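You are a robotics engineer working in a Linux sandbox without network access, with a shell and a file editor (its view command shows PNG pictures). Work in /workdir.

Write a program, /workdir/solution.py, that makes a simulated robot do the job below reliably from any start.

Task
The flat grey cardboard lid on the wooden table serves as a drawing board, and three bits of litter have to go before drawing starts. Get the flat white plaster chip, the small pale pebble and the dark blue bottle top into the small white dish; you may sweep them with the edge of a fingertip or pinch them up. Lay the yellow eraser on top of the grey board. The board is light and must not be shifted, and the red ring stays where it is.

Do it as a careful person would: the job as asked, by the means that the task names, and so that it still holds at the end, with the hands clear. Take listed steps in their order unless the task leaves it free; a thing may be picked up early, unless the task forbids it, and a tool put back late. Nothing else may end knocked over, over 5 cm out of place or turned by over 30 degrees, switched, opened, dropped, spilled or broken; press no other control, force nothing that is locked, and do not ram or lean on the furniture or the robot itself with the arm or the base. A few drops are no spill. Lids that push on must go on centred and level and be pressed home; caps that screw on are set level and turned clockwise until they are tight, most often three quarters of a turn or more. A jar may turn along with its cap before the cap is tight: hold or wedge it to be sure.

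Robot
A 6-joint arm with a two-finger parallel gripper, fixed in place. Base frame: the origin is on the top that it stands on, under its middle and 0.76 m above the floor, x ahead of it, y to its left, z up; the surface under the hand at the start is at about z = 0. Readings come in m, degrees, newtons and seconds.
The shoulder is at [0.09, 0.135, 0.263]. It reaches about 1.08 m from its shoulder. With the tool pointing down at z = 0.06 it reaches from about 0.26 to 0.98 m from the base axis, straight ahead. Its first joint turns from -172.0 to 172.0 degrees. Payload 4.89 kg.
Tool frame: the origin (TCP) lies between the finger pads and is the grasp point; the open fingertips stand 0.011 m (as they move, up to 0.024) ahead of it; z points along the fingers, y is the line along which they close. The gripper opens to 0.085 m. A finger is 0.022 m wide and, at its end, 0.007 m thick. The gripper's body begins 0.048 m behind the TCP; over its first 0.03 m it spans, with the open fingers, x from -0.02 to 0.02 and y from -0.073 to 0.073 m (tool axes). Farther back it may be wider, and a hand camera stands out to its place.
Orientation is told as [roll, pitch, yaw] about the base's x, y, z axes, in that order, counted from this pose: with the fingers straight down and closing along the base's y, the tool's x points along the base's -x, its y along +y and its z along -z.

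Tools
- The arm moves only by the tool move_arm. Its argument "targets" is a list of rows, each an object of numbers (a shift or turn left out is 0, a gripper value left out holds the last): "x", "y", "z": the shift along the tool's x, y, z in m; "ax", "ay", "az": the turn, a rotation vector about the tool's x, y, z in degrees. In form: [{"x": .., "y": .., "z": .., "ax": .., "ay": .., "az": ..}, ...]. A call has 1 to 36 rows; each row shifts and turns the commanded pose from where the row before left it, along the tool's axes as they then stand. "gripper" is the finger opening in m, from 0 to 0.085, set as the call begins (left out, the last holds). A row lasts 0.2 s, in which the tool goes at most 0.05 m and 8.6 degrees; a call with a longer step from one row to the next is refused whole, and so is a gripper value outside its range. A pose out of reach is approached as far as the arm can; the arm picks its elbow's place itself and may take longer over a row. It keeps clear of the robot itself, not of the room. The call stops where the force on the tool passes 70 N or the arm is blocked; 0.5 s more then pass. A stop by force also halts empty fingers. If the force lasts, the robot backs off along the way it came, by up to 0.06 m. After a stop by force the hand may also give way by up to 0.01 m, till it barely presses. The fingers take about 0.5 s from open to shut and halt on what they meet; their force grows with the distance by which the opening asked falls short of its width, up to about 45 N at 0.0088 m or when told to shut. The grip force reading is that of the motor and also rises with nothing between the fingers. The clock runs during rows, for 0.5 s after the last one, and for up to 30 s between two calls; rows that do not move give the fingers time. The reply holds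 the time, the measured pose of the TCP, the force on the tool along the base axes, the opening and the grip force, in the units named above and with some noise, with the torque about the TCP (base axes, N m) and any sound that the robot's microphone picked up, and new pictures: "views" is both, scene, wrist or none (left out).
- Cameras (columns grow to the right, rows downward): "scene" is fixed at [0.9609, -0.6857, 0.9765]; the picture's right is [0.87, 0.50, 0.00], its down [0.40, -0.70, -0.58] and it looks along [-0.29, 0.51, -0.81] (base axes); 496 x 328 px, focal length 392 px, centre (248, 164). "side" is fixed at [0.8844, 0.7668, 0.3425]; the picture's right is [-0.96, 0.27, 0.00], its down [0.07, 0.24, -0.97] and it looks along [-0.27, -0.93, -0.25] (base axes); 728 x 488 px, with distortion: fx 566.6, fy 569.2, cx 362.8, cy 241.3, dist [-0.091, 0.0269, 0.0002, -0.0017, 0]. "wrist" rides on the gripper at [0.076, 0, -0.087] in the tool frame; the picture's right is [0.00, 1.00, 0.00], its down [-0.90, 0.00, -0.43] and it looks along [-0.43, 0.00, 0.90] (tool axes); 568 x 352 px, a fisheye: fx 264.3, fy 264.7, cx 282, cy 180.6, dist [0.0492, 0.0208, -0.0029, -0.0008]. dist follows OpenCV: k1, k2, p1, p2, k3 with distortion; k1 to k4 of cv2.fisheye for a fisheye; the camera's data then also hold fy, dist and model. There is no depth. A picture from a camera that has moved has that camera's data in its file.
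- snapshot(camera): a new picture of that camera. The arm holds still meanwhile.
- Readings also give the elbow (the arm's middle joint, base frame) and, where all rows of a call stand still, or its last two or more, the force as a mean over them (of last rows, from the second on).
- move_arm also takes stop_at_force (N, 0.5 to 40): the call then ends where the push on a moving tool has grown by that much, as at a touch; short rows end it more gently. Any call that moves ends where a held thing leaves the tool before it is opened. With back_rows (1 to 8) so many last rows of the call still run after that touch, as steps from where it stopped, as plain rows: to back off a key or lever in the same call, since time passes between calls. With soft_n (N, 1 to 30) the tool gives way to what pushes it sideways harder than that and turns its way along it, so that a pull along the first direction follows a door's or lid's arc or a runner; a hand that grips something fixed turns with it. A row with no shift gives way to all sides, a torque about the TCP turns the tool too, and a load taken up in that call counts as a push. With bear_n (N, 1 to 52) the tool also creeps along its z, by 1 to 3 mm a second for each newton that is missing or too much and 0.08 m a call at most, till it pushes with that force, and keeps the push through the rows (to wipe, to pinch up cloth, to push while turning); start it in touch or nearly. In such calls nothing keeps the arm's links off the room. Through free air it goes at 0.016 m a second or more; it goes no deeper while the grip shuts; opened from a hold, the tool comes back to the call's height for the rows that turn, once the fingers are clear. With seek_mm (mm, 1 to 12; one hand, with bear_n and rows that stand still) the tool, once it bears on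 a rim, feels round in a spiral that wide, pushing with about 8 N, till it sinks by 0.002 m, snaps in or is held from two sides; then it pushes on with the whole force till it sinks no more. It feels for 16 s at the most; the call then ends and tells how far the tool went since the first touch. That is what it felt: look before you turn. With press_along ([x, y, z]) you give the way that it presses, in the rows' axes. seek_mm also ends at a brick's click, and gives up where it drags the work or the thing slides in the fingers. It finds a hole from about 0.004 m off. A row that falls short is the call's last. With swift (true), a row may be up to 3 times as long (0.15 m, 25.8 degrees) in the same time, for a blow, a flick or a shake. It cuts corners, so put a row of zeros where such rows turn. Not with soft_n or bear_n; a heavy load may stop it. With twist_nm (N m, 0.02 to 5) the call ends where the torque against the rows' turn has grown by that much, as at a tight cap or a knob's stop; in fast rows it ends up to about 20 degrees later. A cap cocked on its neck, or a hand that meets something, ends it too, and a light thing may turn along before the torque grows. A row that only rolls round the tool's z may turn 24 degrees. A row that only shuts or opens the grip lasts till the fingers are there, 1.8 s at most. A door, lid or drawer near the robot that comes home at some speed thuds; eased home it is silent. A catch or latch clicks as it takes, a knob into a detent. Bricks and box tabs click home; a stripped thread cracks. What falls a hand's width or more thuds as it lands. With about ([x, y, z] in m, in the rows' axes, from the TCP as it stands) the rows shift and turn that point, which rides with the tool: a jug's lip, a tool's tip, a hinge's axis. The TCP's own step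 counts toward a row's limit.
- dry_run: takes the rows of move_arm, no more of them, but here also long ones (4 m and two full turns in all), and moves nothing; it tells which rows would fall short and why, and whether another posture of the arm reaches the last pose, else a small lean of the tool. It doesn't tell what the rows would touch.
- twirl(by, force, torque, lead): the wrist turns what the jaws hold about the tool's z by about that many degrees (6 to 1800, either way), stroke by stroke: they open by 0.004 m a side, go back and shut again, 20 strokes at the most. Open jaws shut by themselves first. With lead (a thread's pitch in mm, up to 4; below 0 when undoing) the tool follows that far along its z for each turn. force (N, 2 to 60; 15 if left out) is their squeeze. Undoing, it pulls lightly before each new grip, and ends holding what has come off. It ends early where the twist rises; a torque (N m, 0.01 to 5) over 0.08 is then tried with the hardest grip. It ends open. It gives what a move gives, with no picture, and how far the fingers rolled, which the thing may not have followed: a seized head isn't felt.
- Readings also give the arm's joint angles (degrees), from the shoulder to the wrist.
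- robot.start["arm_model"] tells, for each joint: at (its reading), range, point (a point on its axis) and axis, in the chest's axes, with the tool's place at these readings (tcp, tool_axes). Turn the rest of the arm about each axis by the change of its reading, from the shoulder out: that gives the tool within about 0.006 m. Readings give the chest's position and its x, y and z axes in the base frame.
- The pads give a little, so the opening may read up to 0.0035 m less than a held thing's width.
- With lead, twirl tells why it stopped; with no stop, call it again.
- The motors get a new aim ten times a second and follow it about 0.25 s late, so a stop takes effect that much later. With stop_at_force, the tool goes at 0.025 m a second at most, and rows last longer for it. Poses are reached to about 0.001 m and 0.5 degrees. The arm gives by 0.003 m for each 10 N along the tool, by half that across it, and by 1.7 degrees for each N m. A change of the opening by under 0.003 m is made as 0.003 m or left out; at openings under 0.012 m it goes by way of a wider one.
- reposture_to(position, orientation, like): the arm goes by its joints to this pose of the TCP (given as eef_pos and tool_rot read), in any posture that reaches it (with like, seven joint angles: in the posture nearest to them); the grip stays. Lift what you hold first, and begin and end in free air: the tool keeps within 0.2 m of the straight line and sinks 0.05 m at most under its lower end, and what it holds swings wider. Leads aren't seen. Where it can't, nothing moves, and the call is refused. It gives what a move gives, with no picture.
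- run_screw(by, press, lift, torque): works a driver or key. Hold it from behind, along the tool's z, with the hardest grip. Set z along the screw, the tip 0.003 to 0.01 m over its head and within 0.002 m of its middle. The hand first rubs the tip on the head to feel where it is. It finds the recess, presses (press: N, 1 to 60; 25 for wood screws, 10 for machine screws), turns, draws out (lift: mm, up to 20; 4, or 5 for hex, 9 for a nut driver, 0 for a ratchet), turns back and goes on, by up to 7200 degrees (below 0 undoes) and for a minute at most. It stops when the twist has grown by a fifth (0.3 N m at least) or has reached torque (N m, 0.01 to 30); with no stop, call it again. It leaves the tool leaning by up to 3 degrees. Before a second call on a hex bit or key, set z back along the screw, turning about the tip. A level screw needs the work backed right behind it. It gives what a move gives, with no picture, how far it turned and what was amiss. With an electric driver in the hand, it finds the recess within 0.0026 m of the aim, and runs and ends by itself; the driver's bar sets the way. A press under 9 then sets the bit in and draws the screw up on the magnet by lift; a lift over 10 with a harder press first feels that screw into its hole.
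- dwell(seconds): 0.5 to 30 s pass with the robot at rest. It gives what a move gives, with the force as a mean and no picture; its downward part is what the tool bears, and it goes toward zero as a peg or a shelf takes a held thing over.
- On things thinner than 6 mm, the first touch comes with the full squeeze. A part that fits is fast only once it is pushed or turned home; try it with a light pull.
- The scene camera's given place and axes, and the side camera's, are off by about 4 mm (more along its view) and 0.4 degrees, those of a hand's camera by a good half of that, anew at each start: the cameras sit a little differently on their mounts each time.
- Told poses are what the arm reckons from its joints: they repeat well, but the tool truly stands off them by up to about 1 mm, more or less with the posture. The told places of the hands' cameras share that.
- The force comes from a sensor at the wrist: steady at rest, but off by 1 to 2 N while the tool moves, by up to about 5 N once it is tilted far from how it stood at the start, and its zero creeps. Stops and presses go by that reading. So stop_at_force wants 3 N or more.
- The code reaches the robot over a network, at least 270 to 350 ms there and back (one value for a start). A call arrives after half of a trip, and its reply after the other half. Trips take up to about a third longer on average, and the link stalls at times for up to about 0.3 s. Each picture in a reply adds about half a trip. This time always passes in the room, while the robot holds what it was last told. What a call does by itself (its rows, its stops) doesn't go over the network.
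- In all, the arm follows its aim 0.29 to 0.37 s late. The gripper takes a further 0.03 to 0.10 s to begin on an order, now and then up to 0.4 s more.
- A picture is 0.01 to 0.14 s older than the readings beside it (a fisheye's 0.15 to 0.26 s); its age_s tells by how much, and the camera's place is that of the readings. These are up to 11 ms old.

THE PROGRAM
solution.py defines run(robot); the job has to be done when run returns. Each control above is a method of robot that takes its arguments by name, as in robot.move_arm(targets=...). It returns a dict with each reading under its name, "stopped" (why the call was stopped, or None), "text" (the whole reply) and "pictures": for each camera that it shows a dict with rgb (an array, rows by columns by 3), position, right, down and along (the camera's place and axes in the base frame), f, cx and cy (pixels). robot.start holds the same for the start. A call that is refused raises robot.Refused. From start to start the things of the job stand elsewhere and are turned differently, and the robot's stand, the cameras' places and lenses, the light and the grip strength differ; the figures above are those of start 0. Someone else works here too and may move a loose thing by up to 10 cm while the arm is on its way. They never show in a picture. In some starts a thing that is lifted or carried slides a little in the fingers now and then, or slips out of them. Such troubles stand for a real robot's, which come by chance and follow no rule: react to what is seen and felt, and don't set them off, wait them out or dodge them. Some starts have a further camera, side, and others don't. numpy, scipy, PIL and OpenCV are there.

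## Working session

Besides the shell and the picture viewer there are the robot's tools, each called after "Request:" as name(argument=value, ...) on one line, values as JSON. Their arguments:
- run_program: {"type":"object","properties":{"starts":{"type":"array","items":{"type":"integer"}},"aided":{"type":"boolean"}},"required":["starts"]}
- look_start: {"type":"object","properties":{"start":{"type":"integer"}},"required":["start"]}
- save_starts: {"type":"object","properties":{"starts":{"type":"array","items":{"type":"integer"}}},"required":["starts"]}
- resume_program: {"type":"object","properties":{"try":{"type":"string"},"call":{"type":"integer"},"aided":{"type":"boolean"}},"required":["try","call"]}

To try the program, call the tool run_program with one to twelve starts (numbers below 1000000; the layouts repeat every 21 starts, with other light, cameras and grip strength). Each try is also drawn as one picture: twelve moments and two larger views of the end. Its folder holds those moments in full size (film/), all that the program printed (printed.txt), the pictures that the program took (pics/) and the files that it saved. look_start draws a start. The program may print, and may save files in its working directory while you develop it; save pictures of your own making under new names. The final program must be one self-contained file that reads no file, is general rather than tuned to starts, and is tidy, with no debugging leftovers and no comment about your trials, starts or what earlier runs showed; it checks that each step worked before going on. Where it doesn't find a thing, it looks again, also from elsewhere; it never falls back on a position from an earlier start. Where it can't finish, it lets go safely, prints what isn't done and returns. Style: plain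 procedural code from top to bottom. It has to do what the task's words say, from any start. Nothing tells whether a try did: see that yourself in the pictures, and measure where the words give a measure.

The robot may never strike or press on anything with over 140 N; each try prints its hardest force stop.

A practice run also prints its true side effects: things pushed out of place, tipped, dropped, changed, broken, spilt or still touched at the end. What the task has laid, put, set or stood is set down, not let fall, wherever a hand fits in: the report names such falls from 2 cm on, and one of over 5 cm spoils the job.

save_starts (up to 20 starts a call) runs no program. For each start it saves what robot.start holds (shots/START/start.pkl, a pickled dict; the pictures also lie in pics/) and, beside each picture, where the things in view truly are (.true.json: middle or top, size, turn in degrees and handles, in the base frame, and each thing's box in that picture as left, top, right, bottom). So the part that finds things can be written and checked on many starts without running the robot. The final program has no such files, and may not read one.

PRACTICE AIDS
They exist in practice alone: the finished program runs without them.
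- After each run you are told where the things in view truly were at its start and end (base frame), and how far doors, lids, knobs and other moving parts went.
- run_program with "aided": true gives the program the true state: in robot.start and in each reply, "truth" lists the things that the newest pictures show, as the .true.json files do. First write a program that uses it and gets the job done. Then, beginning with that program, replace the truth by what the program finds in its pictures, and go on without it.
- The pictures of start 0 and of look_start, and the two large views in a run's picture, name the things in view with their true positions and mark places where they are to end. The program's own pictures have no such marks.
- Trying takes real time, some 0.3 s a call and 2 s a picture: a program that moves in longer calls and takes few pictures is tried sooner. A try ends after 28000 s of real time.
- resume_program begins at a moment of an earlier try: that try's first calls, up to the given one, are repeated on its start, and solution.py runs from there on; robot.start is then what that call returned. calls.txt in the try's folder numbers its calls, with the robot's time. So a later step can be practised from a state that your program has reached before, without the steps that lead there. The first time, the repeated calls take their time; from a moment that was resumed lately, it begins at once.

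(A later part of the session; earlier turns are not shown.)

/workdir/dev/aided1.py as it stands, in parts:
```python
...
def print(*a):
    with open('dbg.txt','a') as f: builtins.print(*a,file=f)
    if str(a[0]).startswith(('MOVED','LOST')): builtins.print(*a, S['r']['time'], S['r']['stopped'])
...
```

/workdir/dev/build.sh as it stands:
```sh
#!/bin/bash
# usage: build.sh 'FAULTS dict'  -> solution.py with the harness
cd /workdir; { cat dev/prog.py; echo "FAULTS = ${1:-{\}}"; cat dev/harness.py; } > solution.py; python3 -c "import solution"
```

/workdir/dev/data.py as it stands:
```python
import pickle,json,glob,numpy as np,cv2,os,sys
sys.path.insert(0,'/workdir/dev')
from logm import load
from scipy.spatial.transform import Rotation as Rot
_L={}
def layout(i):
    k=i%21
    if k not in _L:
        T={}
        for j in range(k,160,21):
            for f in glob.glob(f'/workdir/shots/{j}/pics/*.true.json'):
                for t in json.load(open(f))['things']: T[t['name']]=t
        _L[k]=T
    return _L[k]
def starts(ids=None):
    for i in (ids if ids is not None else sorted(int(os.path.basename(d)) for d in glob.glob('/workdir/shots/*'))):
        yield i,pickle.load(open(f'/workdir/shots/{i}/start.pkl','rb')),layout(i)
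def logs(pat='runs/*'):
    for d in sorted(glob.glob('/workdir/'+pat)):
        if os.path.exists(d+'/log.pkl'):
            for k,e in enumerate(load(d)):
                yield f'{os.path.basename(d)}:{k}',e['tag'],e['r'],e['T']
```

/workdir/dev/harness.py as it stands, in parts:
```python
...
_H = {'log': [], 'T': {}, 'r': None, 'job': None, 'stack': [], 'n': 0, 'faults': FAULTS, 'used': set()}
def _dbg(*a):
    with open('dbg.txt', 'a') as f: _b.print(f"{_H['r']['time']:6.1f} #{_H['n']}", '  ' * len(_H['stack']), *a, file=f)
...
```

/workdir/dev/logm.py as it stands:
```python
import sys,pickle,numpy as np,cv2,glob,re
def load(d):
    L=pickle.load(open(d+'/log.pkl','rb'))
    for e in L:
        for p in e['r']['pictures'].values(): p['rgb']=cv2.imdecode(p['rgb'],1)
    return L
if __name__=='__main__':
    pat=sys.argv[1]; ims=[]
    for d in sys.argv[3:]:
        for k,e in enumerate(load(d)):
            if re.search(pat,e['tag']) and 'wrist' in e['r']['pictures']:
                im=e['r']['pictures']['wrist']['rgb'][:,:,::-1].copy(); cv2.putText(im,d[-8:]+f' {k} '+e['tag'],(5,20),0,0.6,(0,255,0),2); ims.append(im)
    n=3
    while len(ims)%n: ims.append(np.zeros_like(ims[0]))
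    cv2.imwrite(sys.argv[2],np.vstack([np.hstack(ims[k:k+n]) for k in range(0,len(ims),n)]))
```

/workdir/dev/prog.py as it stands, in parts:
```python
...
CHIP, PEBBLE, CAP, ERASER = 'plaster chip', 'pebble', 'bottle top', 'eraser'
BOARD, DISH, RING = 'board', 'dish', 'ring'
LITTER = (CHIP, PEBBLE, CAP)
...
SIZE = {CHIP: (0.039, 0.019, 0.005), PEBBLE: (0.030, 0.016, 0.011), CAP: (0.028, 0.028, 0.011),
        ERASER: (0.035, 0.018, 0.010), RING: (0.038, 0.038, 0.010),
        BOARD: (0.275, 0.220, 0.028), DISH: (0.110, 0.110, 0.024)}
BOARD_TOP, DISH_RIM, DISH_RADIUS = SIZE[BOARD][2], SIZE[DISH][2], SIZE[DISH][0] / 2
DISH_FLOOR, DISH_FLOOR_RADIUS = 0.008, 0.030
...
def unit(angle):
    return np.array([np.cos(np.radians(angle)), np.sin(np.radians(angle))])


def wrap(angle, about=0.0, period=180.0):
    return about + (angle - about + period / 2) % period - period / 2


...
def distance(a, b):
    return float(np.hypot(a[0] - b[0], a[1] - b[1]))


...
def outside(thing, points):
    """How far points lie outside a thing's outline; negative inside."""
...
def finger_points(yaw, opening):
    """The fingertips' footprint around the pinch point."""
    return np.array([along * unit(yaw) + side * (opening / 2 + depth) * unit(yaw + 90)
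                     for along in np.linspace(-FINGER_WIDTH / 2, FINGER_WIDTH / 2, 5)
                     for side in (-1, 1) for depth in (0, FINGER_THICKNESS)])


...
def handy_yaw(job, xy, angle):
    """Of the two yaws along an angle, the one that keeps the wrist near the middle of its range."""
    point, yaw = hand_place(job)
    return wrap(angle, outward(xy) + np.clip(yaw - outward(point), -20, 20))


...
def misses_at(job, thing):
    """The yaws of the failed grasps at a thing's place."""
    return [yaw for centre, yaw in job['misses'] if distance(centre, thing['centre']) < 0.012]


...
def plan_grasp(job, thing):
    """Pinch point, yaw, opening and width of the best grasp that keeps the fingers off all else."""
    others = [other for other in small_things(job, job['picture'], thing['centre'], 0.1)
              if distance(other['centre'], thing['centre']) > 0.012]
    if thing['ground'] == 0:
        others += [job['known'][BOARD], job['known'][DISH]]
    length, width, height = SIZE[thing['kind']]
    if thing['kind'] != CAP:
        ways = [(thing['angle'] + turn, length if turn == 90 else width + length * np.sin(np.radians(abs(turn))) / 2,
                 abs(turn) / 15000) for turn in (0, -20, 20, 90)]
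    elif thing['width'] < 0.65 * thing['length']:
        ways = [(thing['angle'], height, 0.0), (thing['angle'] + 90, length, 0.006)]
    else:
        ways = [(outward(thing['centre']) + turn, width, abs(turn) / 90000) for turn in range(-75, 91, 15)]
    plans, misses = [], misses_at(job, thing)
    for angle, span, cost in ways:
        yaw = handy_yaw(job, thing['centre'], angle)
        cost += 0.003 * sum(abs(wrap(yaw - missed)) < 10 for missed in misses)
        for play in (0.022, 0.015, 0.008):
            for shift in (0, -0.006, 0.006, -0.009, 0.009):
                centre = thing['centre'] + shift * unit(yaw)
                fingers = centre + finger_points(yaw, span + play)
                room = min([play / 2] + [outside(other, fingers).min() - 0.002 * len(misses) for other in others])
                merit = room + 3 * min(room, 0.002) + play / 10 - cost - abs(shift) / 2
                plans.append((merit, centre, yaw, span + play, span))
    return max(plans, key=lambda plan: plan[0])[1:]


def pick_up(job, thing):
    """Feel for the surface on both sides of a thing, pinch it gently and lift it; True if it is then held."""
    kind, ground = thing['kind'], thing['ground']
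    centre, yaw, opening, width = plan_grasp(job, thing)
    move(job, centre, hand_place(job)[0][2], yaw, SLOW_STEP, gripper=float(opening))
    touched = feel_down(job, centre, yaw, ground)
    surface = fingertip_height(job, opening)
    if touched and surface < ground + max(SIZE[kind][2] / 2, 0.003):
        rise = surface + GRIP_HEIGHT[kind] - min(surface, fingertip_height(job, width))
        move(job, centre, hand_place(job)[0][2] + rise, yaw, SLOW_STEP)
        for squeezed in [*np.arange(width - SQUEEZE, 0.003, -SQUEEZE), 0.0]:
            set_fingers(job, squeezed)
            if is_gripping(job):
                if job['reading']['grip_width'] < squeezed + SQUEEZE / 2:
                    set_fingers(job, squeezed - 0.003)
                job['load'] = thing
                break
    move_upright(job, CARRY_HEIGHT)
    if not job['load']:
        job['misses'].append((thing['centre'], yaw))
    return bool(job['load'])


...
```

Request:
resume_program(try="014_start28", call=63, aided=true)

```text
start 28: the program ran to its end; ended at 152 s after 16 calls; force stops 0; side effects: none; picture: runs/017_start28/film.png
truly, at the start (base frame, m): plaster chip middle [0.562, -0.174, 0.031], turned -45.0 degrees; trinket dish middle [0.432, -0.415, 0.012], turned -77.0 degrees; pebble middle [0.482, -0.238, 0.032], turned -45.0 degrees; bottle top middle [0.448, -0.131, 0.034], turned -45.0 degrees; eraser middle [0.564, 0.036, 0.005], turned 159.0 degrees; shoe box lid middle [0.477, -0.16, 0.014], turned -45.0 degrees; curtain ring middle [0.717, -0.131, 0.005], turned -45.0 degrees
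truly, at the end (base frame, m): plaster chip middle [0.427, -0.419, 0.011], turned -59.0 degrees; trinket dish middle [0.431, -0.416, 0.012], turned -77.0 degrees; pebble middle [0.449, -0.352, 0.004], turned 95.0 degrees; bottle top middle [0.448, -0.131, 0.034], turned -45.0 degrees; eraser middle [0.564, 0.036, 0.005], turned 159.0 degrees; shoe box lid middle [0.477, -0.16, 0.014], turned -45.0 degrees; curtain ring middle [0.717, -0.131, 0.005], turned -45.0 degrees
start [0.4506, -0.3554, 0.0802] [-0.1, 0.0, 0.1] [('trinket dish', [0.431, -0.416, 0.012], 0), ('pebble', [0.45, -0.353, 0.004], 168)]
True (array([ 0.45035765, -0.35149763,  0.01010004]), np.float64(-3.1999999999999886))
touch [0.4504, -0.3515, 0.0345] [-0.3, 0.1, 0.4] [('trinket dish', [0.431, -0.416, 0.012], 0), ('pebble', [0.45, -0.353, 0.004], 169)]
borne [0.4508, -0.3514, 0.0344] [0.2, 0.1, 3.5] [('trinket dish', [0.431, -0.416, 0.012], 0), ('pebble', [0.45, -0.353, 0.004], 169)]
dragged [0.4513, -0.3427, 0.0329] [0.4, -0.1, 0.2] [('trinket dish', [0.431, -0.416, 0.012], 0), ('pebble', [0.449, -0.352, 0.004], 168)]
dragged [0.4547, -0.3354, 0.027] [-0.3, 0.2, 0.4] [('trinket dish', [0.431, -0.416, 0.012], 0), ('pebble', [0.449, -0.352, 0.004], 168)]
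dragged [0.456, -0.328, 0.0238] [-1.4, -2.2, 4.3] [('trinket dish', [0.431, -0.416, 0.012], 0), ('pebble', [0.449, -0.352, 0.004], 168)]
up [0.4557, -0.3273, 0.0765] [0.1, 0.0, 0.2] [('trinket dish', [0.431, -0.416, 0.012], 0), ('pebble', [0.449, -0.352, 0.004], 168)]
```

```bash
cd /workdir/dev && python3 - <<'E'
s=open('prog.py').read()
def rep(a,b):
    global s
    assert s.count(a)==1,(s.count(a),a)
    s=s.replace(a,b)
rep("""    plans, misses = [], misses_at(job, thing)
    for angle, span, cost in ways:
        yaw = handy_yaw(job, thing['centre'], angle)
        cost += 0.003 * sum(abs(wrap(yaw - missed)) < 10 for missed in misses)
        for play in (0.022, 0.015, 0.008):
            for shift in (0, -0.006, 0.006, -0.009, 0.009):
                centre = thing['centre'] + shift * unit(yaw)
                fingers = centre + finger_points(yaw, span + play)
                room = min([play / 2] + [outside(other, fingers).min() - 0.002 * len(misses) for other in others])
                merit = room + 3 * min(room, 0.002) + play / 10 - cost - abs(shift) / 2
                plans.append((merit, centre, yaw, span + play, span))
""","""    plans, misses = [], misses_at(job, thing)
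    margin = 0.002 * sum(miss['blocked'] for miss in misses)
    for angle, span, cost in ways:
        yaw = handy_yaw(job, thing['centre'], angle)
        cost += 0.004 * sum(abs(wrap(yaw - miss['yaw'])) < 10 for miss in misses)
        for play in (0.022, 0.015, 0.008):
            for shift in np.linspace(-0.009, 0.009, 13):
                centre = thing['centre'] + shift * unit(yaw)
                fingers = centre + finger_points(yaw, span + play)
                room = min([play / 2] + [outside(other, fingers).min() - margin for other in others])
                merit = 3 * min(room, 0.003) + room / 2 + play / 10 - cost - shift ** 2 / 0.01
                plans.append((merit, centre, yaw, span + play, span))
""")
rep("""    \"\"\"The yaws of the failed grasps at a thing's place.\"\"\"
    return [yaw for centre, yaw in job['misses'] if distance(centre, thing['centre']) < 0.012]
""","""    \"\"\"The failed grasps at a thing's place.\"\"\"
    return [miss for miss in job['misses'] if distance(miss['centre'], thing['centre']) < 0.012]
""")
rep("""    if touched and surface < ground + max(SIZE[kind][2] / 2, 0.003):
""","""    blocked = surface > ground + max(SIZE[kind][2] / 2, 0.003)
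    if touched and not blocked:
""")
rep("job['misses'].append((thing['centre'], yaw))","job['misses'].append({'centre': thing['centre'], 'yaw': yaw, 'blocked': blocked})")
open('prog.py','w').write(s)
E
./build.sh
```

```text
(no output)
```

Request:
run_program(starts=[300,301,302,303,304,305,306,307,308,309,310,311])

```text
start 300: the program ran to its end; ended at 195 s after 95 calls; force stops 0; side effects: none; picture: runs/018_start300/film.png
truly, at the start (base frame, m): plaster chip middle [0.436, -0.261, 0.031], turned -45.0 degrees; trinket dish middle [0.488, -0.404, 0.012], turned 136.0 degrees; pebble middle [0.355, -0.325, 0.032], turned -45.0 degrees; bottle top middle [0.322, -0.218, 0.034], turned -45.0 degrees; eraser middle [0.586, -0.025, 0.005], turned -95.0 degrees; shoe box lid middle [0.35, -0.247, 0.014], turned -45.0 degrees; curtain ring middle [0.607, -0.197, 0.005], turned -45.0 degrees
truly, at the end (base frame, m): plaster chip middle [0.485, -0.421, 0.011], turned -135.0 degrees; trinket dish middle [0.488, -0.404, 0.012], turned 136.0 degrees; pebble middle [0.502, -0.401, 0.012], turned 110.0 degrees; bottle top middle [0.479, -0.39, 0.016], turned -57.0 degrees; eraser middle [0.349, -0.248, 0.033], turned -131.0 degrees; shoe box lid middle [0.35, -0.247, 0.014], turned -45.0 degrees; curtain ring middle [0.607, -0.197, 0.005], turned -45.0 degrees
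Done: the litter is in the dish and the eraser lies on the board.
t 194.5 calls 95 cpu 9

start 301: the program ran to its end; ended at 190 s after 95 calls; force stops 0; side effects: none; picture: runs/018_start301/film.png
truly, at the start (base frame, m): plaster chip middle [0.562, -0.174, 0.031], turned -45.0 degrees; trinket dish middle [0.432, -0.415, 0.012], turned -77.0 degrees; pebble middle [0.482, -0.238, 0.032], turned -45.0 degrees; bottle top middle [0.448, -0.132, 0.034], turned -45.0 degrees; eraser middle [0.564, 0.035, 0.005], turned 159.0 degrees; shoe box lid middle [0.477, -0.16, 0.014], turned -45.0 degrees
truly, at the end (base frame, m): plaster chip middle [0.425, -0.428, 0.011], turned -140.0 degrees; trinket dish middle [0.432, -0.415, 0.012], turned -77.0 degrees; pebble middle [0.447, -0.417, 0.012], turned -84.0 degrees; bottle top middle [0.43, -0.396, 0.014], turned -115.0 degrees; eraser middle [0.475, -0.16, 0.033], turned 69.0 degrees; shoe box lid middle [0.477, -0.16, 0.014], turned -45.0 degrees; curtain ring middle [0.717, -0.131, 0.005], turned -45.0 degrees
Done: the litter is in the dish and the eraser lies on the board.
t 190.3 calls 95 cpu 10

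start 302: the program ran to its end; ended at 196 s after 95 calls; force stops 0; side effects: none; picture: runs/018_start302/film.png
truly, at the start (base frame, m): plaster chip middle [0.311, -0.39, 0.031], turned -173.0 degrees; trinket dish middle [0.606, -0.473, 0.012], turned 155.0 degrees; pebble middle [0.311, -0.288, 0.032], turned -173.0 degrees; bottle top middle [0.415, -0.327, 0.034], turned -173.0 degrees; eraser middle [0.598, -0.243, 0.005], turned 143.0 degrees; shoe box lid middle [0.375, -0.332, 0.014], turned -173.0 degrees; curtain ring middle [0.666, -0.256, 0.005], turned -45.0 degrees
truly, at the end (base frame, m): plaster chip middle [0.6, -0.484, 0.011], turned -132.0 degrees; trinket dish middle [0.606, -0.473, 0.012], turned 155.0 degrees; pebble middle [0.622, -0.47, 0.012], turned -82.0 degrees; bottle top middle [0.602, -0.455, 0.014], turned 154.0 degrees; eraser middle [0.373, -0.331, 0.033], turned -137.0 degrees; shoe box lid middle [0.375, -0.332, 0.014], turned -173.0 degrees; curtain ring middle [0.666, -0.256, 0.005], turned -45.0 degrees
Done: the litter is in the dish and the eraser lies on the board.
t 195.9 calls 95 cpu 10

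start 303: the program ran to its end; ended at 200 s after 95 calls; force stops 0; side effects: none; picture: runs/018_start303/film.png
truly, at the start (base frame, m): plaster chip middle [0.544, -0.448, 0.031], turned -36.0 degrees; trinket dish middle [0.792, -0.448, 0.012], turned 168.0 degrees; pebble middle [0.475, -0.524, 0.032], turned -36.0 degrees; bottle top middle [0.425, -0.425, 0.034], turned -36.0 degrees; eraser middle [0.712, -0.182, 0.005], turned 56.0 degrees; shoe box lid middle [0.457, -0.448, 0.014], turned -36.0 degrees
truly, at the end (base frame, m): plaster chip middle [0.786, -0.46, 0.011], turned 57.0 degrees; trinket dish middle [0.792, -0.448, 0.012], turned 168.0 degrees; pebble middle [0.808, -0.446, 0.012], turned 107.0 degrees; bottle top middle [0.786, -0.43, 0.014], turned -52.0 degrees; eraser middle [0.454, -0.446, 0.033], turned 42.0 degrees; shoe box lid middle [0.457, -0.448, 0.014], turned -36.0 degrees
Done: the litter is in the dish and the eraser lies on the board.
t 199.9 calls 95 cpu 9

start 304: the program ran to its end; ended at 200 s after 95 calls; force stops 0; side effects: none; picture: runs/018_start304/film.png
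truly, at the start (base frame, m): plaster chip middle [0.812, -0.131, 0.031], turned -144.0 degrees; trinket dish middle [0.568, 0.244, 0.012], turned 160.0 degrees; pebble middle [0.761, -0.042, 0.032], turned -144.0 degrees; bottle top middle [0.872, -0.025, 0.034], turned -144.0 degrees; eraser middle [0.39, -0.286, 0.005], turned -151.0 degrees; shoe box lid middle [0.839, -0.049, 0.014], turned -144.0 degrees; curtain ring middle [0.46, -0.035, 0.005], turned 135.0 degrees
truly, at the end (base frame, m): plaster chip middle [0.577, 0.235, 0.011], turned -63.0 degrees; trinket dish middle [0.568, 0.244, 0.012], turned 160.0 degrees; pebble middle [0.573, 0.259, 0.012], turned -12.0 degrees; bottle top middle [0.548, 0.248, 0.014], turned -152.0 degrees; eraser middle [0.838, -0.047, 0.033], turned -93.0 degrees; shoe box lid middle [0.839, -0.049, 0.014], turned -144.0 degrees; curtain ring middle [0.46, -0.035, 0.005], turned 135.0 degrees
Done: the litter is in the dish and the eraser lies on the board.
t 200.0 calls 95 cpu 9

start 305: the program ran to its end; ended at 200 s after 95 calls; force stops 0; side effects: none; picture: runs/018_start305/film.png
truly, at the start (base frame, m): plaster chip middle [0.417, -0.059, 0.031], turned 168.0 degrees; trinket dish middle [0.773, 0.008, 0.012], turned -138.0 degrees; pebble middle [0.449, 0.038, 0.032], turned 168.0 degrees; bottle top middle [0.535, -0.032, 0.034], turned 168.0 degrees; eraser middle [0.499, 0.339, 0.005], turned 57.0 degrees; shoe box lid middle [0.496, -0.024, 0.014], turned 168.0 degrees; curtain ring middle [0.476, 0.29, 0.005], turned 0.0 degrees
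truly, at the end (base frame, m): plaster chip middle [0.773, -0.007, 0.011], turned 88.0 degrees; trinket dish middle [0.773, 0.008, 0.012], turned -138.0 degrees; pebble middle [0.786, 0.019, 0.012], turned 137.0 degrees; bottle top middle [0.759, 0.018, 0.014], turned 142.0 degrees; eraser middle [0.492, -0.026, 0.033], turned 86.0 degrees; shoe box lid middle [0.496, -0.024, 0.014], turned 168.0 degrees; curtain ring middle [0.476, 0.29, 0.005], turned 0.0 degrees
Done: the litter is in the dish and the eraser lies on the board.
t 199.8 calls 95 cpu 9

start 306: the program ran to its end; ended at 210 s after 95 calls; force stops 0; side effects: none; picture: runs/018_start306/film.png
truly, at the start (base frame, m): plaster chip middle [0.442, -0.491, 0.031], turned 155.0 degrees; trinket dish middle [0.652, -0.109, 0.012], turned 45.0 degrees; pebble middle [0.495, -0.403, 0.032], turned 155.0 degrees; bottle top middle [0.563, -0.492, 0.034], turned 155.0 degrees; eraser middle [0.287, -0.512, 0.005], turned 55.0 degrees; shoe box lid middle [0.527, -0.475, 0.014], turned 155.0 degrees
truly, at the end (base frame, m): plaster chip middle [0.653, -0.122, 0.011], turned -102.0 degrees; trinket dish middle [0.652, -0.109, 0.012], turned 45.0 degrees; pebble middle [0.663, -0.098, 0.012], turned -51.0 degrees; bottle top middle [0.64, -0.094, 0.014], turned 169.0 degrees; eraser middle [0.528, -0.476, 0.033], turned 45.0 degrees; shoe box lid middle [0.527, -0.475, 0.014], turned 155.0 degrees; curtain ring middle [0.267, -0.2, 0.005], turned 90.0 degrees
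Done: the litter is in the dish and the eraser lies on the board.
t 209.7 calls 95 cpu 10

start 307: the program ran to its end; ended at 200 s after 95 calls; force stops 0; side effects: none; picture: runs/018_start307/film.png
truly, at the start (base frame, m): plaster chip middle [0.676, -0.637, 0.031], turned -76.0 degrees; trinket dish middle [0.715, -0.194, 0.012], turned 27.0 degrees; pebble middle [0.575, -0.65, 0.032], turned -76.0 degrees; bottle top middle [0.601, -0.542, 0.034], turned -76.0 degrees; eraser middle [0.264, -0.572, 0.005], turned 123.0 degrees; shoe box lid middle [0.61, -0.581, 0.014], turned -76.0 degrees; curtain ring middle [0.36, -0.384, 0.005], turned 90.0 degrees
truly, at the end (base frame, m): plaster chip middle [0.717, -0.208, 0.011], turned -108.0 degrees; trinket dish middle [0.715, -0.194, 0.012], turned 27.0 degrees; pebble middle [0.73, -0.187, 0.012], turned -51.0 degrees; bottle top middle [0.704, -0.178, 0.014], turned -83.0 degrees; eraser middle [0.607, -0.581, 0.033], turned 43.0 degrees; shoe box lid middle [0.61, -0.581, 0.014], turned -76.0 degrees; curtain ring middle [0.36, -0.384, 0.005], turned 90.0 degrees
Done: the litter is in the dish and the eraser lies on the board.
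t 199.8 calls 95 cpu 10

start 308: the program ran to its end; ended at 203 s after 95 calls; force stops 0; side effects: none; picture: runs/018_start308/film.png
truly, at the start (base frame, m): plaster chip middle [0.376, -0.479, 0.031], turned 146.0 degrees; trinket dish middle [0.267, -0.264, 0.012], turned -22.0 degrees; pebble middle [0.442, -0.401, 0.032], turned 146.0 degrees; bottle top middle [0.496, -0.499, 0.034], turned 146.0 degrees; eraser middle [-0.001, -0.632, 0.005], turned 46.0 degrees; shoe box lid middle [0.462, -0.477, 0.014], turned 146.0 degrees; curtain ring middle [0.053, -0.463, 0.005], turned 135.0 degrees
truly, at the end (base frame, m): plaster chip middle [0.256, -0.273, 0.011], turned -143.0 degrees; trinket dish middle [0.267, -0.264, 0.012], turned -22.0 degrees; pebble middle [0.28, -0.267, 0.012], turned -90.0 degrees; bottle top middle [0.27, -0.247, 0.014], turned 100.0 degrees; eraser middle [0.462, -0.476, 0.033], turned 40.0 degrees; shoe box lid middle [0.462, -0.477, 0.014], turned 146.0 degrees
Done: the litter is in the dish and the eraser lies on the board.
t 202.5 calls 95 cpu 10

start 309: the program ran to its end; ended at 189 s after 95 calls; force stops 0; side effects: none; picture: runs/018_start309/film.png
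truly, at the start (base frame, m): plaster chip middle [0.459, -0.399, 0.031], turned 19.0 degrees; trinket dish middle [0.665, -0.369, 0.012], turned 86.0 degrees; pebble middle [0.48, -0.499, 0.032], turned 19.0 degrees; bottle top middle [0.37, -0.482, 0.034], turned 19.0 degrees; eraser middle [0.638, 0.021, 0.005], turned -31.0 degrees; shoe box lid middle [0.408, -0.469, 0.014], turned 19.0 degrees
truly, at the end (base frame, m): plaster chip middle [0.656, -0.381, 0.011], turned 59.0 degrees; trinket dish middle [0.665, -0.37, 0.012], turned 86.0 degrees; pebble middle [0.68, -0.367, 0.012], turned 113.0 degrees; bottle top middle [0.658, -0.351, 0.014], turned 7.0 degrees; eraser middle [0.408, -0.469, 0.033], turned -143.0 degrees; shoe box lid middle [0.408, -0.469, 0.014], turned 19.0 degrees
Done: the litter is in the dish and the eraser lies on the board.
t 189.1 calls 95 cpu 9

start 310: the program ran to its end; ended at 200 s after 95 calls; force stops 0; side effects: none; picture: runs/018_start310/film.png
truly, at the start (base frame, m): plaster chip middle [0.322, -0.446, 0.031], turned 23.0 degrees; trinket dish middle [0.705, -0.582, 0.012], turned -143.0 degrees; pebble middle [0.351, -0.544, 0.032], turned 23.0 degrees; bottle top middle [0.24, -0.536, 0.034], turned 23.0 degrees; eraser middle [0.476, -0.221, 0.005], turned 31.0 degrees; shoe box lid middle [0.277, -0.521, 0.014], turned 23.0 degrees; curtain ring middle [0.549, -0.227, 0.005], turned 0.0 degrees
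truly, at the end (base frame, m): plaster chip middle [0.694, -0.591, 0.011], turned 50.0 degrees; trinket dish middle [0.705, -0.582, 0.012], turned -143.0 degrees; pebble middle [0.721, -0.582, 0.012], turned 100.0 degrees; bottle top middle [0.701, -0.563, 0.014], turned 20.0 degrees; eraser middle [0.275, -0.517, 0.033], turned 23.0 degrees; shoe box lid middle [0.277, -0.52, 0.014], turned 23.0 degrees
Done: the litter is in the dish and the eraser lies on the board.
t 199.9 calls 95 cpu 10

start 311: the program ran to its end; ended at 209 s after 95 calls; force stops 0; side effects: none; picture: runs/018_start311/film.png
truly, at the start (base frame, m): plaster chip middle [0.602, -0.671, 0.031], turned -110.0 degrees; trinket dish middle [0.607, -0.051, 0.012], turned 46.0 degrees; pebble middle [0.51, -0.626, 0.032], turned -110.0 degrees; bottle top middle [0.592, -0.55, 0.034], turned -110.0 degrees; eraser middle [0.181, -0.542, 0.005], turned -38.0 degrees; shoe box lid middle [0.578, -0.588, 0.014], turned -110.0 degrees; curtain ring middle [0.31, -0.207, 0.005], turned 90.0 degrees
truly, at the end (base frame, m): plaster chip middle [0.608, -0.063, 0.011], turned -95.0 degrees; trinket dish middle [0.607, -0.051, 0.012], turned 46.0 degrees; pebble middle [0.619, -0.038, 0.012], turned -39.0 degrees; bottle top middle [0.593, -0.038, 0.014], turned -104.0 degrees; eraser middle [0.577, -0.588, 0.033], turned 41.0 degrees; shoe box lid middle [0.578, -0.588, 0.014], turned -110.0 degrees
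Done: the litter is in the dish and the eraser lies on the board.
t 208.6 calls 95 cpu 10
```

```bash
cd /workdir && cat >> dev/harness.py <<'E'

# virtual displacements: the program's belief is shifted, as if the thing had been moved since it was seen
_rng = None
def _shift(size):
    global _rng
    _rng = _rng or np.random.default_rng(int(abs(_H['r']['eef_pos'][0] * 1e4 + _H['r']['time'] * 10)))
    return size * unit(_rng.uniform(0, 360))
def _once(tag):
    if tag[0] not in _H['faults'] or tag in _H['used']: return False
    _H['used'].add(tag); _dbg('VIRTUAL', tag); return True
def _before(name, hook):
    f = globals()[name]
    def g(*a):
        return f(*(hook(*a) or a))
    globals()[name] = g
def _stale(job, kind, size=0.1):
    if kind in job['known']: job['known'][kind] = {**job['known'][kind], 'centre': job['known'][kind]['centre'] + _shift(size)}
def _hA(job, kind=ERASER):
    if _once(('A', kind)): _stale(job, kind)
def _hE(job, kind=ERASER):
    if _once(('E', kind)):
        d = _shift(0.1)
        for k in (BOARD, *LITTER):
            if k in job['known'] and job['known'][k]['ground'] == BOARD_TOP or k == BOARD: job['known'][k] = {**job['known'][k], 'centre': job['known'][k]['centre'] + d}
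def _hB(job, thing):
    if _once(('B', thing['kind'])):
        for _ in range(200):
            c = thing['centre'] + _shift(_rng.uniform(0.03, 0.1) if _rng else 0.06)
            o = outside(job['known'][BOARD], c)
            if (o < -0.03 if thing['ground'] else o > 0.05) and np.hypot(*c) < 0.98 and all(distance(c, t['centre']) > 0.05 for k, t in job['known'].items() if k not in (BOARD, thing['kind'])): break
        thing = {**thing, 'centre': c}; job['known'][thing['kind']] = thing
        return job, thing
def _hC(job):
    if _once(('C', job['load']['kind'])): _stale(job, DISH)
def _hD(job, spot, yaw, ground):
    if job['load'] and ground == DISH_FLOOR and _once(('D', job['load']['kind'])):
        d = _shift(_H['faults']['D'][LITTER.index(job['load']['kind'])]); job['known'][DISH] = {**job['known'][DISH], 'centre': job['known'][DISH]['centre'] + d}
        return job, spot + d, yaw, ground
for _n, _h in (('clear_away', _hA), ('lay_eraser', _hA), ('clear_away', _hE), ('pick_up', _hB), ('put_in_dish', _hC), ('set_down', _hD)): _before(_n, _h)
E
dev/build.sh "{'A':1,'B':1,'C':1,'D':(0.03,0.05,0.085)}"; cd dev; python3 - <<'E'
from data import *
from prog import *
for i,s,T in starts():
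    if i>20: break
    def seg(a,b,p):
        a,b,p=(np.array(x['centre'][:2]) for x in (a,b,p)); t=np.clip((p-a)@(b-a)/((b-a)@(b-a)),0,1); return round(float(np.linalg.norm(a+t*(b-a)-p)),3),round(float(t),2)
    print(i,'eraser over dish',seg(T['eraser'],T['shoe box lid'],T['trinket dish']), 'ring', 'curtain ring' in T and (seg(T['eraser'],T['shoe box lid'],T['curtain ring']), seg(T['shoe box lid'],T['trinket dish'],T['curtain ring'])))
E
```

```text
0 eraser over dish (0.391, 0.43) ring ((0.242, 0.24), (0.169, 0.88))
1 eraser over dish (0.425, 0.74) ring ((0.146, 0.13), (0.352, 0.57))
2 eraser over dish (0.374, 1.0) ring ((0.282, 0.84), (0.223, 0.48))
3 eraser over dish (0.24, 1.0) ring ((0.144, 0.47), (0.29, 0.0))
4 eraser over dish (0.422, 0.59) ring ((0.148, 0.36), (0.194, 0.52))
5 eraser over dish (0.386, 0.67) ring ((0.14, 0.22), (0.233, 0.55))
6 eraser over dish (0.209, 1.0) ring ((0.14, 0.32), (0.226, 0.63))
7 eraser over dish (0.259, 1.0) ring ((0.208, 0.42), (0.242, 0.0))
8 eraser over dish (0.217, 0.33) ring ((0.069, 0.0), (0.216, 0.77))
9 eraser over dish (0.242, 0.37) ring ((0.117, 0.0), (0.365, 0.58))
10 eraser over dish (0.386, 0.8) ring ((0.189, 0.35), (0.269, 0.67))
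11 eraser over dish (0.277, 0.91) ring ((0.023, 0.14), (0.314, 0.06))
12 eraser over dish (0.387, 1.0) ring ((0.311, 0.11), (0.335, 0.46))
13 eraser over dish (0.401, 1.0) ring ((0.19, 0.26), (0.293, 0.31))
14 eraser over dish (0.264, 0.76) ring ((0.143, 0.21), (0.292, 0.99))
15 eraser over dish (0.19, 0.63) ring ((0.06, 0.18), (0.274, 1.0))
16 eraser over dish (0.391, 0.48) ring ((0.073, 0.0), (0.329, 0.53))
17 eraser over dish (0.537, 0.92) ring ((0.348, 0.22), (0.288, 0.68))
18 eraser over dish (0.424, 1.0) ring ((0.236, 0.49), (0.263, 0.25))
19 eraser over dish (0.545, 1.0) ring ((0.382, 0.35), (0.278, 0.54))
20 eraser over dish (0.255, 1.0) ring ((0.176, 0.56), (0.297, 0.0))
```

Request:
run_program(starts=[400,401,402,403,404,405,406,407], aided=true)

```text
start 400: the program ran to its end; ended at 375 s after 187 calls; force stops 0; side effects: none; picture: runs/019_start400/film.png
truly, at the start (base frame, m): plaster chip middle [0.508, -0.268, 0.031], turned 33.0 degrees; trinket dish middle [0.909, -0.258, 0.012], turned -115.0 degrees; pebble middle [0.553, -0.36, 0.032], turned 33.0 degrees; bottle top middle [0.442, -0.371, 0.034], turned 33.0 degrees; eraser middle [0.509, 0.117, 0.005], turned 127.0 degrees; shoe box lid middle [0.476, -0.349, 0.014], turned 33.0 degrees; curtain ring middle [0.65, 0.047, 0.005], turned 0.0 degrees
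truly, at the end (base frame, m): plaster chip middle [0.89, -0.256, 0.011], turned 56.0 degrees; trinket dish middle [0.907, -0.258, 0.012], turned -113.0 degrees; pebble middle [0.923, -0.247, 0.012], turned 117.0 degrees; bottle top middle [0.915, -0.273, 0.016], turned 12.0 degrees; eraser middle [0.477, -0.345, 0.033], turned 50.0 degrees; shoe box lid middle [0.476, -0.349, 0.014], turned 33.0 degrees
Done: the litter is in the dish and the eraser lies on the board.
t 375.3 calls 187 cpu 16

start 401: the program ran to its end; ended at 376 s after 195 calls; force stops 0; side effects: none; picture: runs/019_start401/film.png
truly, at the start (base frame, m): plaster chip middle [0.477, -0.516, 0.031], turned 56.0 degrees; trinket dish middle [0.487, -0.229, 0.012], turned 100.0 degrees; pebble middle [0.555, -0.583, 0.032], turned 56.0 degrees; bottle top middle [0.457, -0.636, 0.034], turned 56.0 degrees; eraser middle [0.217, -0.812, 0.005], turned -40.0 degrees; shoe box lid middle [0.479, -0.603, 0.014], turned 56.0 degrees; curtain ring middle [0.26, -0.417, 0.005], turned 90.0 degrees
truly, at the end (base frame, m): plaster chip middle [0.48, -0.24, 0.011], turned 63.0 degrees; trinket dish middle [0.487, -0.229, 0.012], turned 100.0 degrees; pebble middle [0.503, -0.223, 0.012], turned 112.0 degrees; bottle top middle [0.48, -0.211, 0.014], turned 50.0 degrees; eraser middle [0.478, -0.6, 0.033], turned 35.0 degrees; shoe box lid middle [0.479, -0.603, 0.014], turned 56.0 degrees; curtain ring middle [0.26, -0.417, 0.005], turned 90.0 degrees
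Done: the litter is in the dish and the eraser lies on the board.
t 375.9 calls 195 cpu 16

start 402: the program ran to its end; ended at 475 s after 235 calls; force stops 0; side effects: none; picture: runs/019_start402/film.png
truly, at the start (base frame, m): plaster chip middle [0.545, -0.426, 0.031], turned 23.0 degrees; trinket dish middle [0.639, -0.696, 0.012], turned -33.0 degrees; pebble middle [0.575, -0.524, 0.032], turned 23.0 degrees; bottle top middle [0.464, -0.517, 0.034], turned 23.0 degrees; eraser middle [0.64, -0.049, 0.005], turned 134.0 degrees; shoe box lid middle [0.501, -0.501, 0.014], turned 23.0 degrees; curtain ring middle [0.713, -0.303, 0.005], turned -45.0 degrees
truly, at the end (base frame, m): plaster chip middle [0.633, -0.678, 0.011], turned 40.0 degrees; trinket dish middle [0.639, -0.694, 0.012], turned -32.0 degrees; pebble middle [0.643, -0.71, 0.012], turned 19.0 degrees; bottle top middle [0.656, -0.688, 0.017], turned 99.0 degrees; eraser middle [0.5, -0.5, 0.033], turned 41.0 degrees; shoe box lid middle [0.501, -0.501, 0.014], turned 23.0 degrees; curtain ring middle [0.713, -0.303, 0.005], turned -45.0 degrees
Not done: the plaster chip is not seen in the dish.
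t 474.6 calls 235 cpu 24

start 403: the program ran to its end; ended at 596 s after 284 calls; force stops 0; side effects: none; picture: runs/019_start403/film.png
truly, at the start (base frame, m): plaster chip middle [0.337, -0.234, 0.031], turned 92.0 degrees; trinket dish middle [0.759, -0.572, 0.012], turned -101.0 degrees; pebble middle [0.439, -0.243, 0.032], turned 92.0 degrees; bottle top middle [0.391, -0.343, 0.034], turned 92.0 degrees; eraser middle [0.748, -0.083, 0.005], turned 84.0 degrees; shoe box lid middle [0.39, -0.303, 0.014], turned 92.0 degrees; curtain ring middle [0.698, -0.287, 0.005], turned -45.0 degrees
truly, at the end (base frame, m): plaster chip middle [0.752, -0.577, 0.011], turned 26.0 degrees; trinket dish middle [0.751, -0.563, 0.012], turned -104.0 degrees; pebble middle [0.776, -0.575, 0.012], turned 150.0 degrees; bottle top middle [0.809, -0.612, 0.006], turned 71.0 degrees; eraser middle [0.388, -0.302, 0.033], turned 47.0 degrees; shoe box lid middle [0.39, -0.303, 0.014], turned 92.0 degrees; curtain ring middle [0.698, -0.287, 0.005], turned -45.0 degrees
Not done: the bottle top is not seen in the dish.
t 595.4 calls 284 cpu 31

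start 404: the program ran to its end; ended at 409 s after 212 calls; force stops 0; side effects: none; picture: runs/019_start404/film.png
truly, at the start (base frame, m): plaster chip middle [0.808, -0.047, 0.031], turned 74.0 degrees; trinket dish middle [0.54, 0.146, 0.012], turned 94.0 degrees; pebble middle [0.903, -0.086, 0.032], turned 74.0 degrees; bottle top middle [0.826, -0.167, 0.034], turned 74.0 degrees; eraser middle [0.513, -0.312, 0.005], turned 114.0 degrees; shoe box lid middle [0.837, -0.129, 0.014], turned 74.0 degrees; curtain ring middle [0.516, -0.149, 0.005], turned 135.0 degrees
truly, at the end (base frame, m): plaster chip middle [0.542, 0.131, 0.011], turned 105.0 degrees; trinket dish middle [0.54, 0.145, 0.012], turned 93.0 degrees; pebble middle [0.547, 0.16, 0.012], turned 158.0 degrees; bottle top middle [0.522, 0.151, 0.014], turned 69.0 degrees; eraser middle [0.839, -0.132, 0.033], turned 80.0 degrees; shoe box lid middle [0.837, -0.129, 0.014], turned 74.0 degrees; curtain ring middle [0.516, -0.149, 0.005], turned 135.0 degrees
Done: the litter is in the dish and the eraser lies on the board.
t 409.3 calls 212 cpu 17

start 405: the program ran to its end; ended at 531 s after 266 calls; force stops 1, the hardest at 70 N; side effects: none; picture: runs/019_start405/film.png
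truly, at the start (base frame, m): plaster chip middle [0.436, -0.261, 0.031], turned -45.0 degrees; trinket dish middle [0.488, -0.404, 0.012], turned 136.0 degrees; pebble middle [0.356, -0.325, 0.032], turned -45.0 degrees; bottle top middle [0.322, -0.218, 0.034], turned -45.0 degrees; eraser middle [0.586, -0.025, 0.005], turned -95.0 degrees; shoe box lid middle [0.35, -0.247, 0.014], turned -45.0 degrees; curtain ring middle [0.607, -0.197, 0.005], turned -45.0 degrees
truly, at the end (base frame, m): plaster chip middle [0.498, -0.383, 0.011], turned 56.0 degrees; trinket dish middle [0.487, -0.406, 0.012], turned 135.0 degrees; pebble middle [0.497, -0.417, 0.012], turned 90.0 degrees; bottle top middle [0.468, -0.403, 0.014], turned -8.0 degrees; eraser middle [0.346, -0.253, 0.033], turned -132.0 degrees; shoe box lid middle [0.345, -0.252, 0.014], turned -45.0 degrees; curtain ring middle [0.607, -0.197, 0.005], turned -45.0 degrees
The pebble slipped out of the fingers.
The pebble slipped out of the fingers.
The pebble slipped out of the fingers.
Done: the litter is in the dish and the eraser lies on the board.
t 531.0 calls 266 cpu 19

start 406: the program ran to its end; ended at 389 s after 199 calls; force stops 0; side effects: none; picture: runs/019_start406/film.png
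truly, at the start (base frame, m): plaster chip middle [0.562, -0.174, 0.031], turned -45.0 degrees; trinket dish middle [0.432, -0.415, 0.012], turned -77.0 degrees; pebble middle [0.482, -0.238, 0.032], turned -45.0 degrees; bottle top middle [0.448, -0.131, 0.034], turned -45.0 degrees; eraser middle [0.564, 0.036, 0.005], turned 159.0 degrees; shoe box lid middle [0.477, -0.16, 0.014], turned -45.0 degrees
truly, at the end (base frame, m): plaster chip middle [0.421, -0.435, 0.011], turned -134.0 degrees; trinket dish middle [0.438, -0.416, 0.012], turned -77.0 degrees; pebble middle [0.417, -0.409, 0.012], turned -122.0 degrees; bottle top middle [0.45, -0.4, 0.014], turned 88.0 degrees; eraser middle [0.478, -0.158, 0.033], turned 69.0 degrees; shoe box lid middle [0.477, -0.16, 0.014], turned -45.0 degrees; curtain ring middle [0.717, -0.131, 0.005], turned -45.0 degrees
Done: the litter is in the dish and the eraser lies on the board.
t 388.7 calls 199 cpu 15

start 407: the program ran to its end; ended at 342 s after 181 calls; force stops 0; side effects: none; picture: runs/019_start407/film.png
truly, at the start (base frame, m): plaster chip middle [0.312, -0.39, 0.031], turned -173.0 degrees; trinket dish middle [0.606, -0.473, 0.012], turned 155.0 degrees; pebble middle [0.311, -0.287, 0.032], turned -173.0 degrees; bottle top middle [0.415, -0.327, 0.034], turned -173.0 degrees; eraser middle [0.598, -0.242, 0.005], turned 143.0 degrees; shoe box lid middle [0.376, -0.331, 0.014], turned -173.0 degrees
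truly, at the end (base frame, m): plaster chip middle [0.595, -0.484, 0.011], turned -133.0 degrees; trinket dish middle [0.599, -0.471, 0.012], turned 151.0 degrees; pebble middle [0.572, -0.469, 0.015], turned -62.0 degrees; bottle top middle [0.605, -0.452, 0.014], turned 112.0 degrees; eraser middle [0.375, -0.329, 0.033], turned -136.0 degrees; shoe box lid middle [0.376, -0.332, 0.014], turned -173.0 degrees; curtain ring middle [0.666, -0.256, 0.005], turned -45.0 degrees
Done: the litter is in the dish and the eraser lies on the board.
t 342.1 calls 181 cpu 14
```

```bash
cd /workdir && grep -v ' \. ' runs/019_start405/dbg.txt | grep -n -E 'plan_grasp|pick_up|TRUTH|fingertip|VIRTUAL|set_down|release|search|feel' | cut -c1-200 | sed -n 18,110p; grep -n '70' runs/019_start405/dbg.txt | grep -i -E 'force|passed' | grep -v stop_at_force | cut -c1-250
```

```text
56:  84.8 #44      VIRTUAL ('D', 'plaster chip')
57:  84.8 #44      set_down  [ 0.4542 -0.4287] -43.3226 0.008
58:  84.8 #45        TRUTH plaster chip [0.503, -0.421, 0.048] -> [0.45, -0.425, 0.048] tilt 1
59:  91.1 #47        feel_down -> True
61:  92.7 #49        TRUTH plaster chip [0.449, -0.424, 0.047] -> [0.479, -0.437, 0.048] tilt 1
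63:  94.1 #51        TRUTH plaster chip [0.479, -0.437, 0.048] -> [0.505, -0.42, 0.047] tilt 1
68:  96.2 #52      set_down  [ 0.4802 -0.4147] -43.364 0.008
69:  96.2 #53        TRUTH plaster chip [0.505, -0.42, 0.047] -> [0.473, -0.409, 0.047] tilt 1
70: 104.8 #55        feel_down -> True
71: 104.8 #55        release 
78: 111.2 #60  VIRTUAL ('A', 'pebble')
84: 117.9 #64    VIRTUAL ('B', 'pebble')
85: 117.9 #64    pick_up  <pebble [ 0.359 -0.301] a53 g0.028 25x15 s0.865 err [ 9.  28.6] 8deg>
86: 117.9 #64      plan_grasp -> [[ 0.359  -0.3014] -106.5923 0.0431 0.0211]
87: 128.0 #67      feel_down -> True
88: 128.0 #67      fingertip_height -> 0.0277
89: 128.0 #67      fingertip_height -> 0.0257
90: 136.7 #73    pick_up -> False
100: 145.1 #80    pick_up  <pebble [ 0.351 -0.331] a53 g0.028 26x15 s0.849 err [ 1.5 -0.5] 8deg>
101: 145.1 #80      plan_grasp -> [[ 0.3515 -0.3305] -126.9953 0.038 0.016]
102: 154.3 #83      feel_down -> True
103: 154.3 #83      fingertip_height -> 0.0275
104: 154.3 #83      fingertip_height -> 0.026
105: 158.5 #86    pick_up -> True
106: 158.5 #86    VIRTUAL ('C', 'pebble')
109: 158.5 #87        TRUTH pebble [0.351, -0.33, 0.049] -> [0.6, -0.373, 0.048] tilt 19
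111: 162.5 #89        TRUTH pebble [0.6, -0.373, 0.048] -> [0.509, -0.428, 0.05] tilt 20
116: 165.3 #90      VIRTUAL ('D', 'pebble')
117: 165.3 #90      set_down  [ 0.5272 -0.359 ] 19.679 0.008
118: 165.3 #91        TRUTH pebble [0.509, -0.428, 0.049] -> [0.527, -0.359, 0.049] tilt 20
119: 171.2 #93          TRUTH plaster chip [0.474, -0.41, 0.011] -> [0.498, -0.38, 0.012] tilt 25
120: 171.2 #93          TRUTH trinket dish [0.488, -0.404, 0.012] -> [0.492, -0.398, 0.022] tilt 25
121: 175.1 #93        feel_down -> True
122: 175.1 #93        release 
123: 176.3 #95          TRUTH trinket dish [0.491, -0.399, 0.021] -> [0.491, -0.403, 0.019] tilt 15
124: 176.3 #95          TRUTH pebble [0.528, -0.36, 0.018] -> [0.532, -0.36, 0.004] tilt 19
125: 177.7 #96          TRUTH trinket dish [0.491, -0.403, 0.019] -> [0.487, -0.406, 0.012] tilt 0
141: 205.8 #108    pick_up  <pebble [ 0.535 -0.361] a143 g0.0 23x14 s0.665 err [ 2.6 -1.1] 9deg>
142: 205.8 #108      plan_grasp -> [[ 0.5364 -0.3587] -126.8014 0.052 0.03]
143: 218.4 #111      feel_down -> True
144: 218.4 #111      fingertip_height -> -0.0001
145: 218.4 #111      fingertip_height -> -0.0031
146: 219.6 #113      TRUTH pebble [0.532, -0.36, 0.004] -> [0.536, -0.363, 0.005] tilt 18
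147: 227.7 #116    pick_up -> False
157: 239.7 #123    pick_up  <pebble [ 0.541 -0.368] a141 g0.0 21x11 s0.408 err [ 4.4 -0.6] -5deg>
158: 239.7 #123      plan_grasp -> [[ 0.5442 -0.364 ] 51.296 0.052 0.03]
159: 251.6 #126      feel_down -> True
160: 251.6 #126      fingertip_height -> -0.0002
161: 251.6 #126      fingertip_height -> -0.0032
162: 252.8 #128      TRUTH pebble [0.537, -0.367, 0.004] -> [0.542, -0.37, 0.004] tilt 18
163: 259.1 #131    pick_up -> False
174: 272.9 #140    pick_up  <pebble [ 0.549 -0.373] a167 g0.0 22x14 s0.562 err [3.3 0.1] 4deg>
175: 272.9 #140      plan_grasp -> [[ 0.5538 -0.3723] 6.8348 0.0431 0.0211]
176: 283.4 #143      feel_down -> True
177: 283.4 #143      fingertip_height -> -0.0
178: 283.4 #143      fingertip_height -> -0.0021
179: 287.2 #147      TRUTH pebble [0.546, -0.375, 0.004] -> [0.561, -0.345, 0.006] tilt 164
180: 289.2 #147    pick_up -> False
190: 299.7 #154    pick_up  <pebble [ 0.561 -0.343] a-171 g0.0 31x15 s0.997 err [2.2 0.2] -6deg>
191: 299.7 #154      plan_grasp -> [[ 0.5612 -0.3428] 8.7996 0.038 0.016]
192: 310.1 #157      feel_down -> True
193: 310.1 #157      fingertip_height -> -0.0004
194: 310.1 #157      fingertip_height -> -0.0019
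195: 315.3 #160    pick_up -> True
198: 315.3 #161        TRUTH pebble [0.558, -0.344, 0.05] -> [0.506, -0.427, 0.05] tilt 166
203: 317.9 #162      set_down  [ 0.5025 -0.4142] -10.5497 0.008
204: 317.9 #163        TRUTH pebble [0.506, -0.427, 0.05] -> [0.5, -0.415, 0.05] tilt 167
205: 327.2 #165        feel_down -> True
206: 327.2 #165        release 
213: 334.1 #170  VIRTUAL ('A', 'bottle top')
219: 339.8 #174    VIRTUAL ('B', 'bottle top')
220: 339.8 #174    pick_up  <bottle top [ 0.301 -0.17 ] a151 g0.028 36x31 s0.857 err [-16.1  52.7] -74deg>
221: 339.8 #174      plan_grasp -> [[ 0.3009 -0.1703] -35.2572 0.05 0.028]
222: 350.6 #177      feel_down -> True
223: 350.6 #177      fingertip_height -> 0.0277
224: 350.6 #177      fingertip_height -> 0.0249
225: 360.4 #184    pick_up -> False
235: 372.2 #191    pick_up  <bottle top [ 0.32  -0.225] a150 g0.028 35x31 s0.877 err [ 2.7 -1.8] -75deg>
236: 372.2 #191      plan_grasp -> [[ 0.3197 -0.2248] -40.8806 0.05 0.028]
237: 382.6 #194      feel_down -> True
238: 382.6 #194      fingertip_height -> 0.0277
239: 382.6 #194      fingertip_height -> 0.025
240: 386.6 #197    pick_up -> True
241: 386.6 #197    VIRTUAL ('C', 'bottle top')
244: 386.6 #198        TRUTH bottle top [0.317, -0.223, 0.049] -> [0.442, -0.352, 0.049] tilt 0
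246: 389.2 #199      search  dish
247: 389.2 #200        TRUTH bottle top [0.442, -0.352, 0.049] -> [0.419, -0.332, 0.05] tilt 0
250: 395.6 #204        TRUTH bottle top [0.419, -0.335, 0.05] -> [0.421, -0.331, 0.05] tilt 0
254: 401.4 #207          TRUTH bottle top [0.421, -0.331, 0.05] -> [0.508, -0.425, 0.05] tilt 0
257: 405.3 #208      search -> <dish [ 0.488 -0.407] a0 g0.0 110x110 s0.927 err [ 1.5 -0.8] -45deg>
260: 405.3 #208      VIRTUAL ('D', 'bottle top')
261: 405.3 #208      set_down  [ 0.4893 -0.4862] -6.5107 0.008
262: 405.3 #209        TRUTH bottle top [0.508, -0.425, 0.049] -> [0.487, -0.486, 0.049] tilt 0
```

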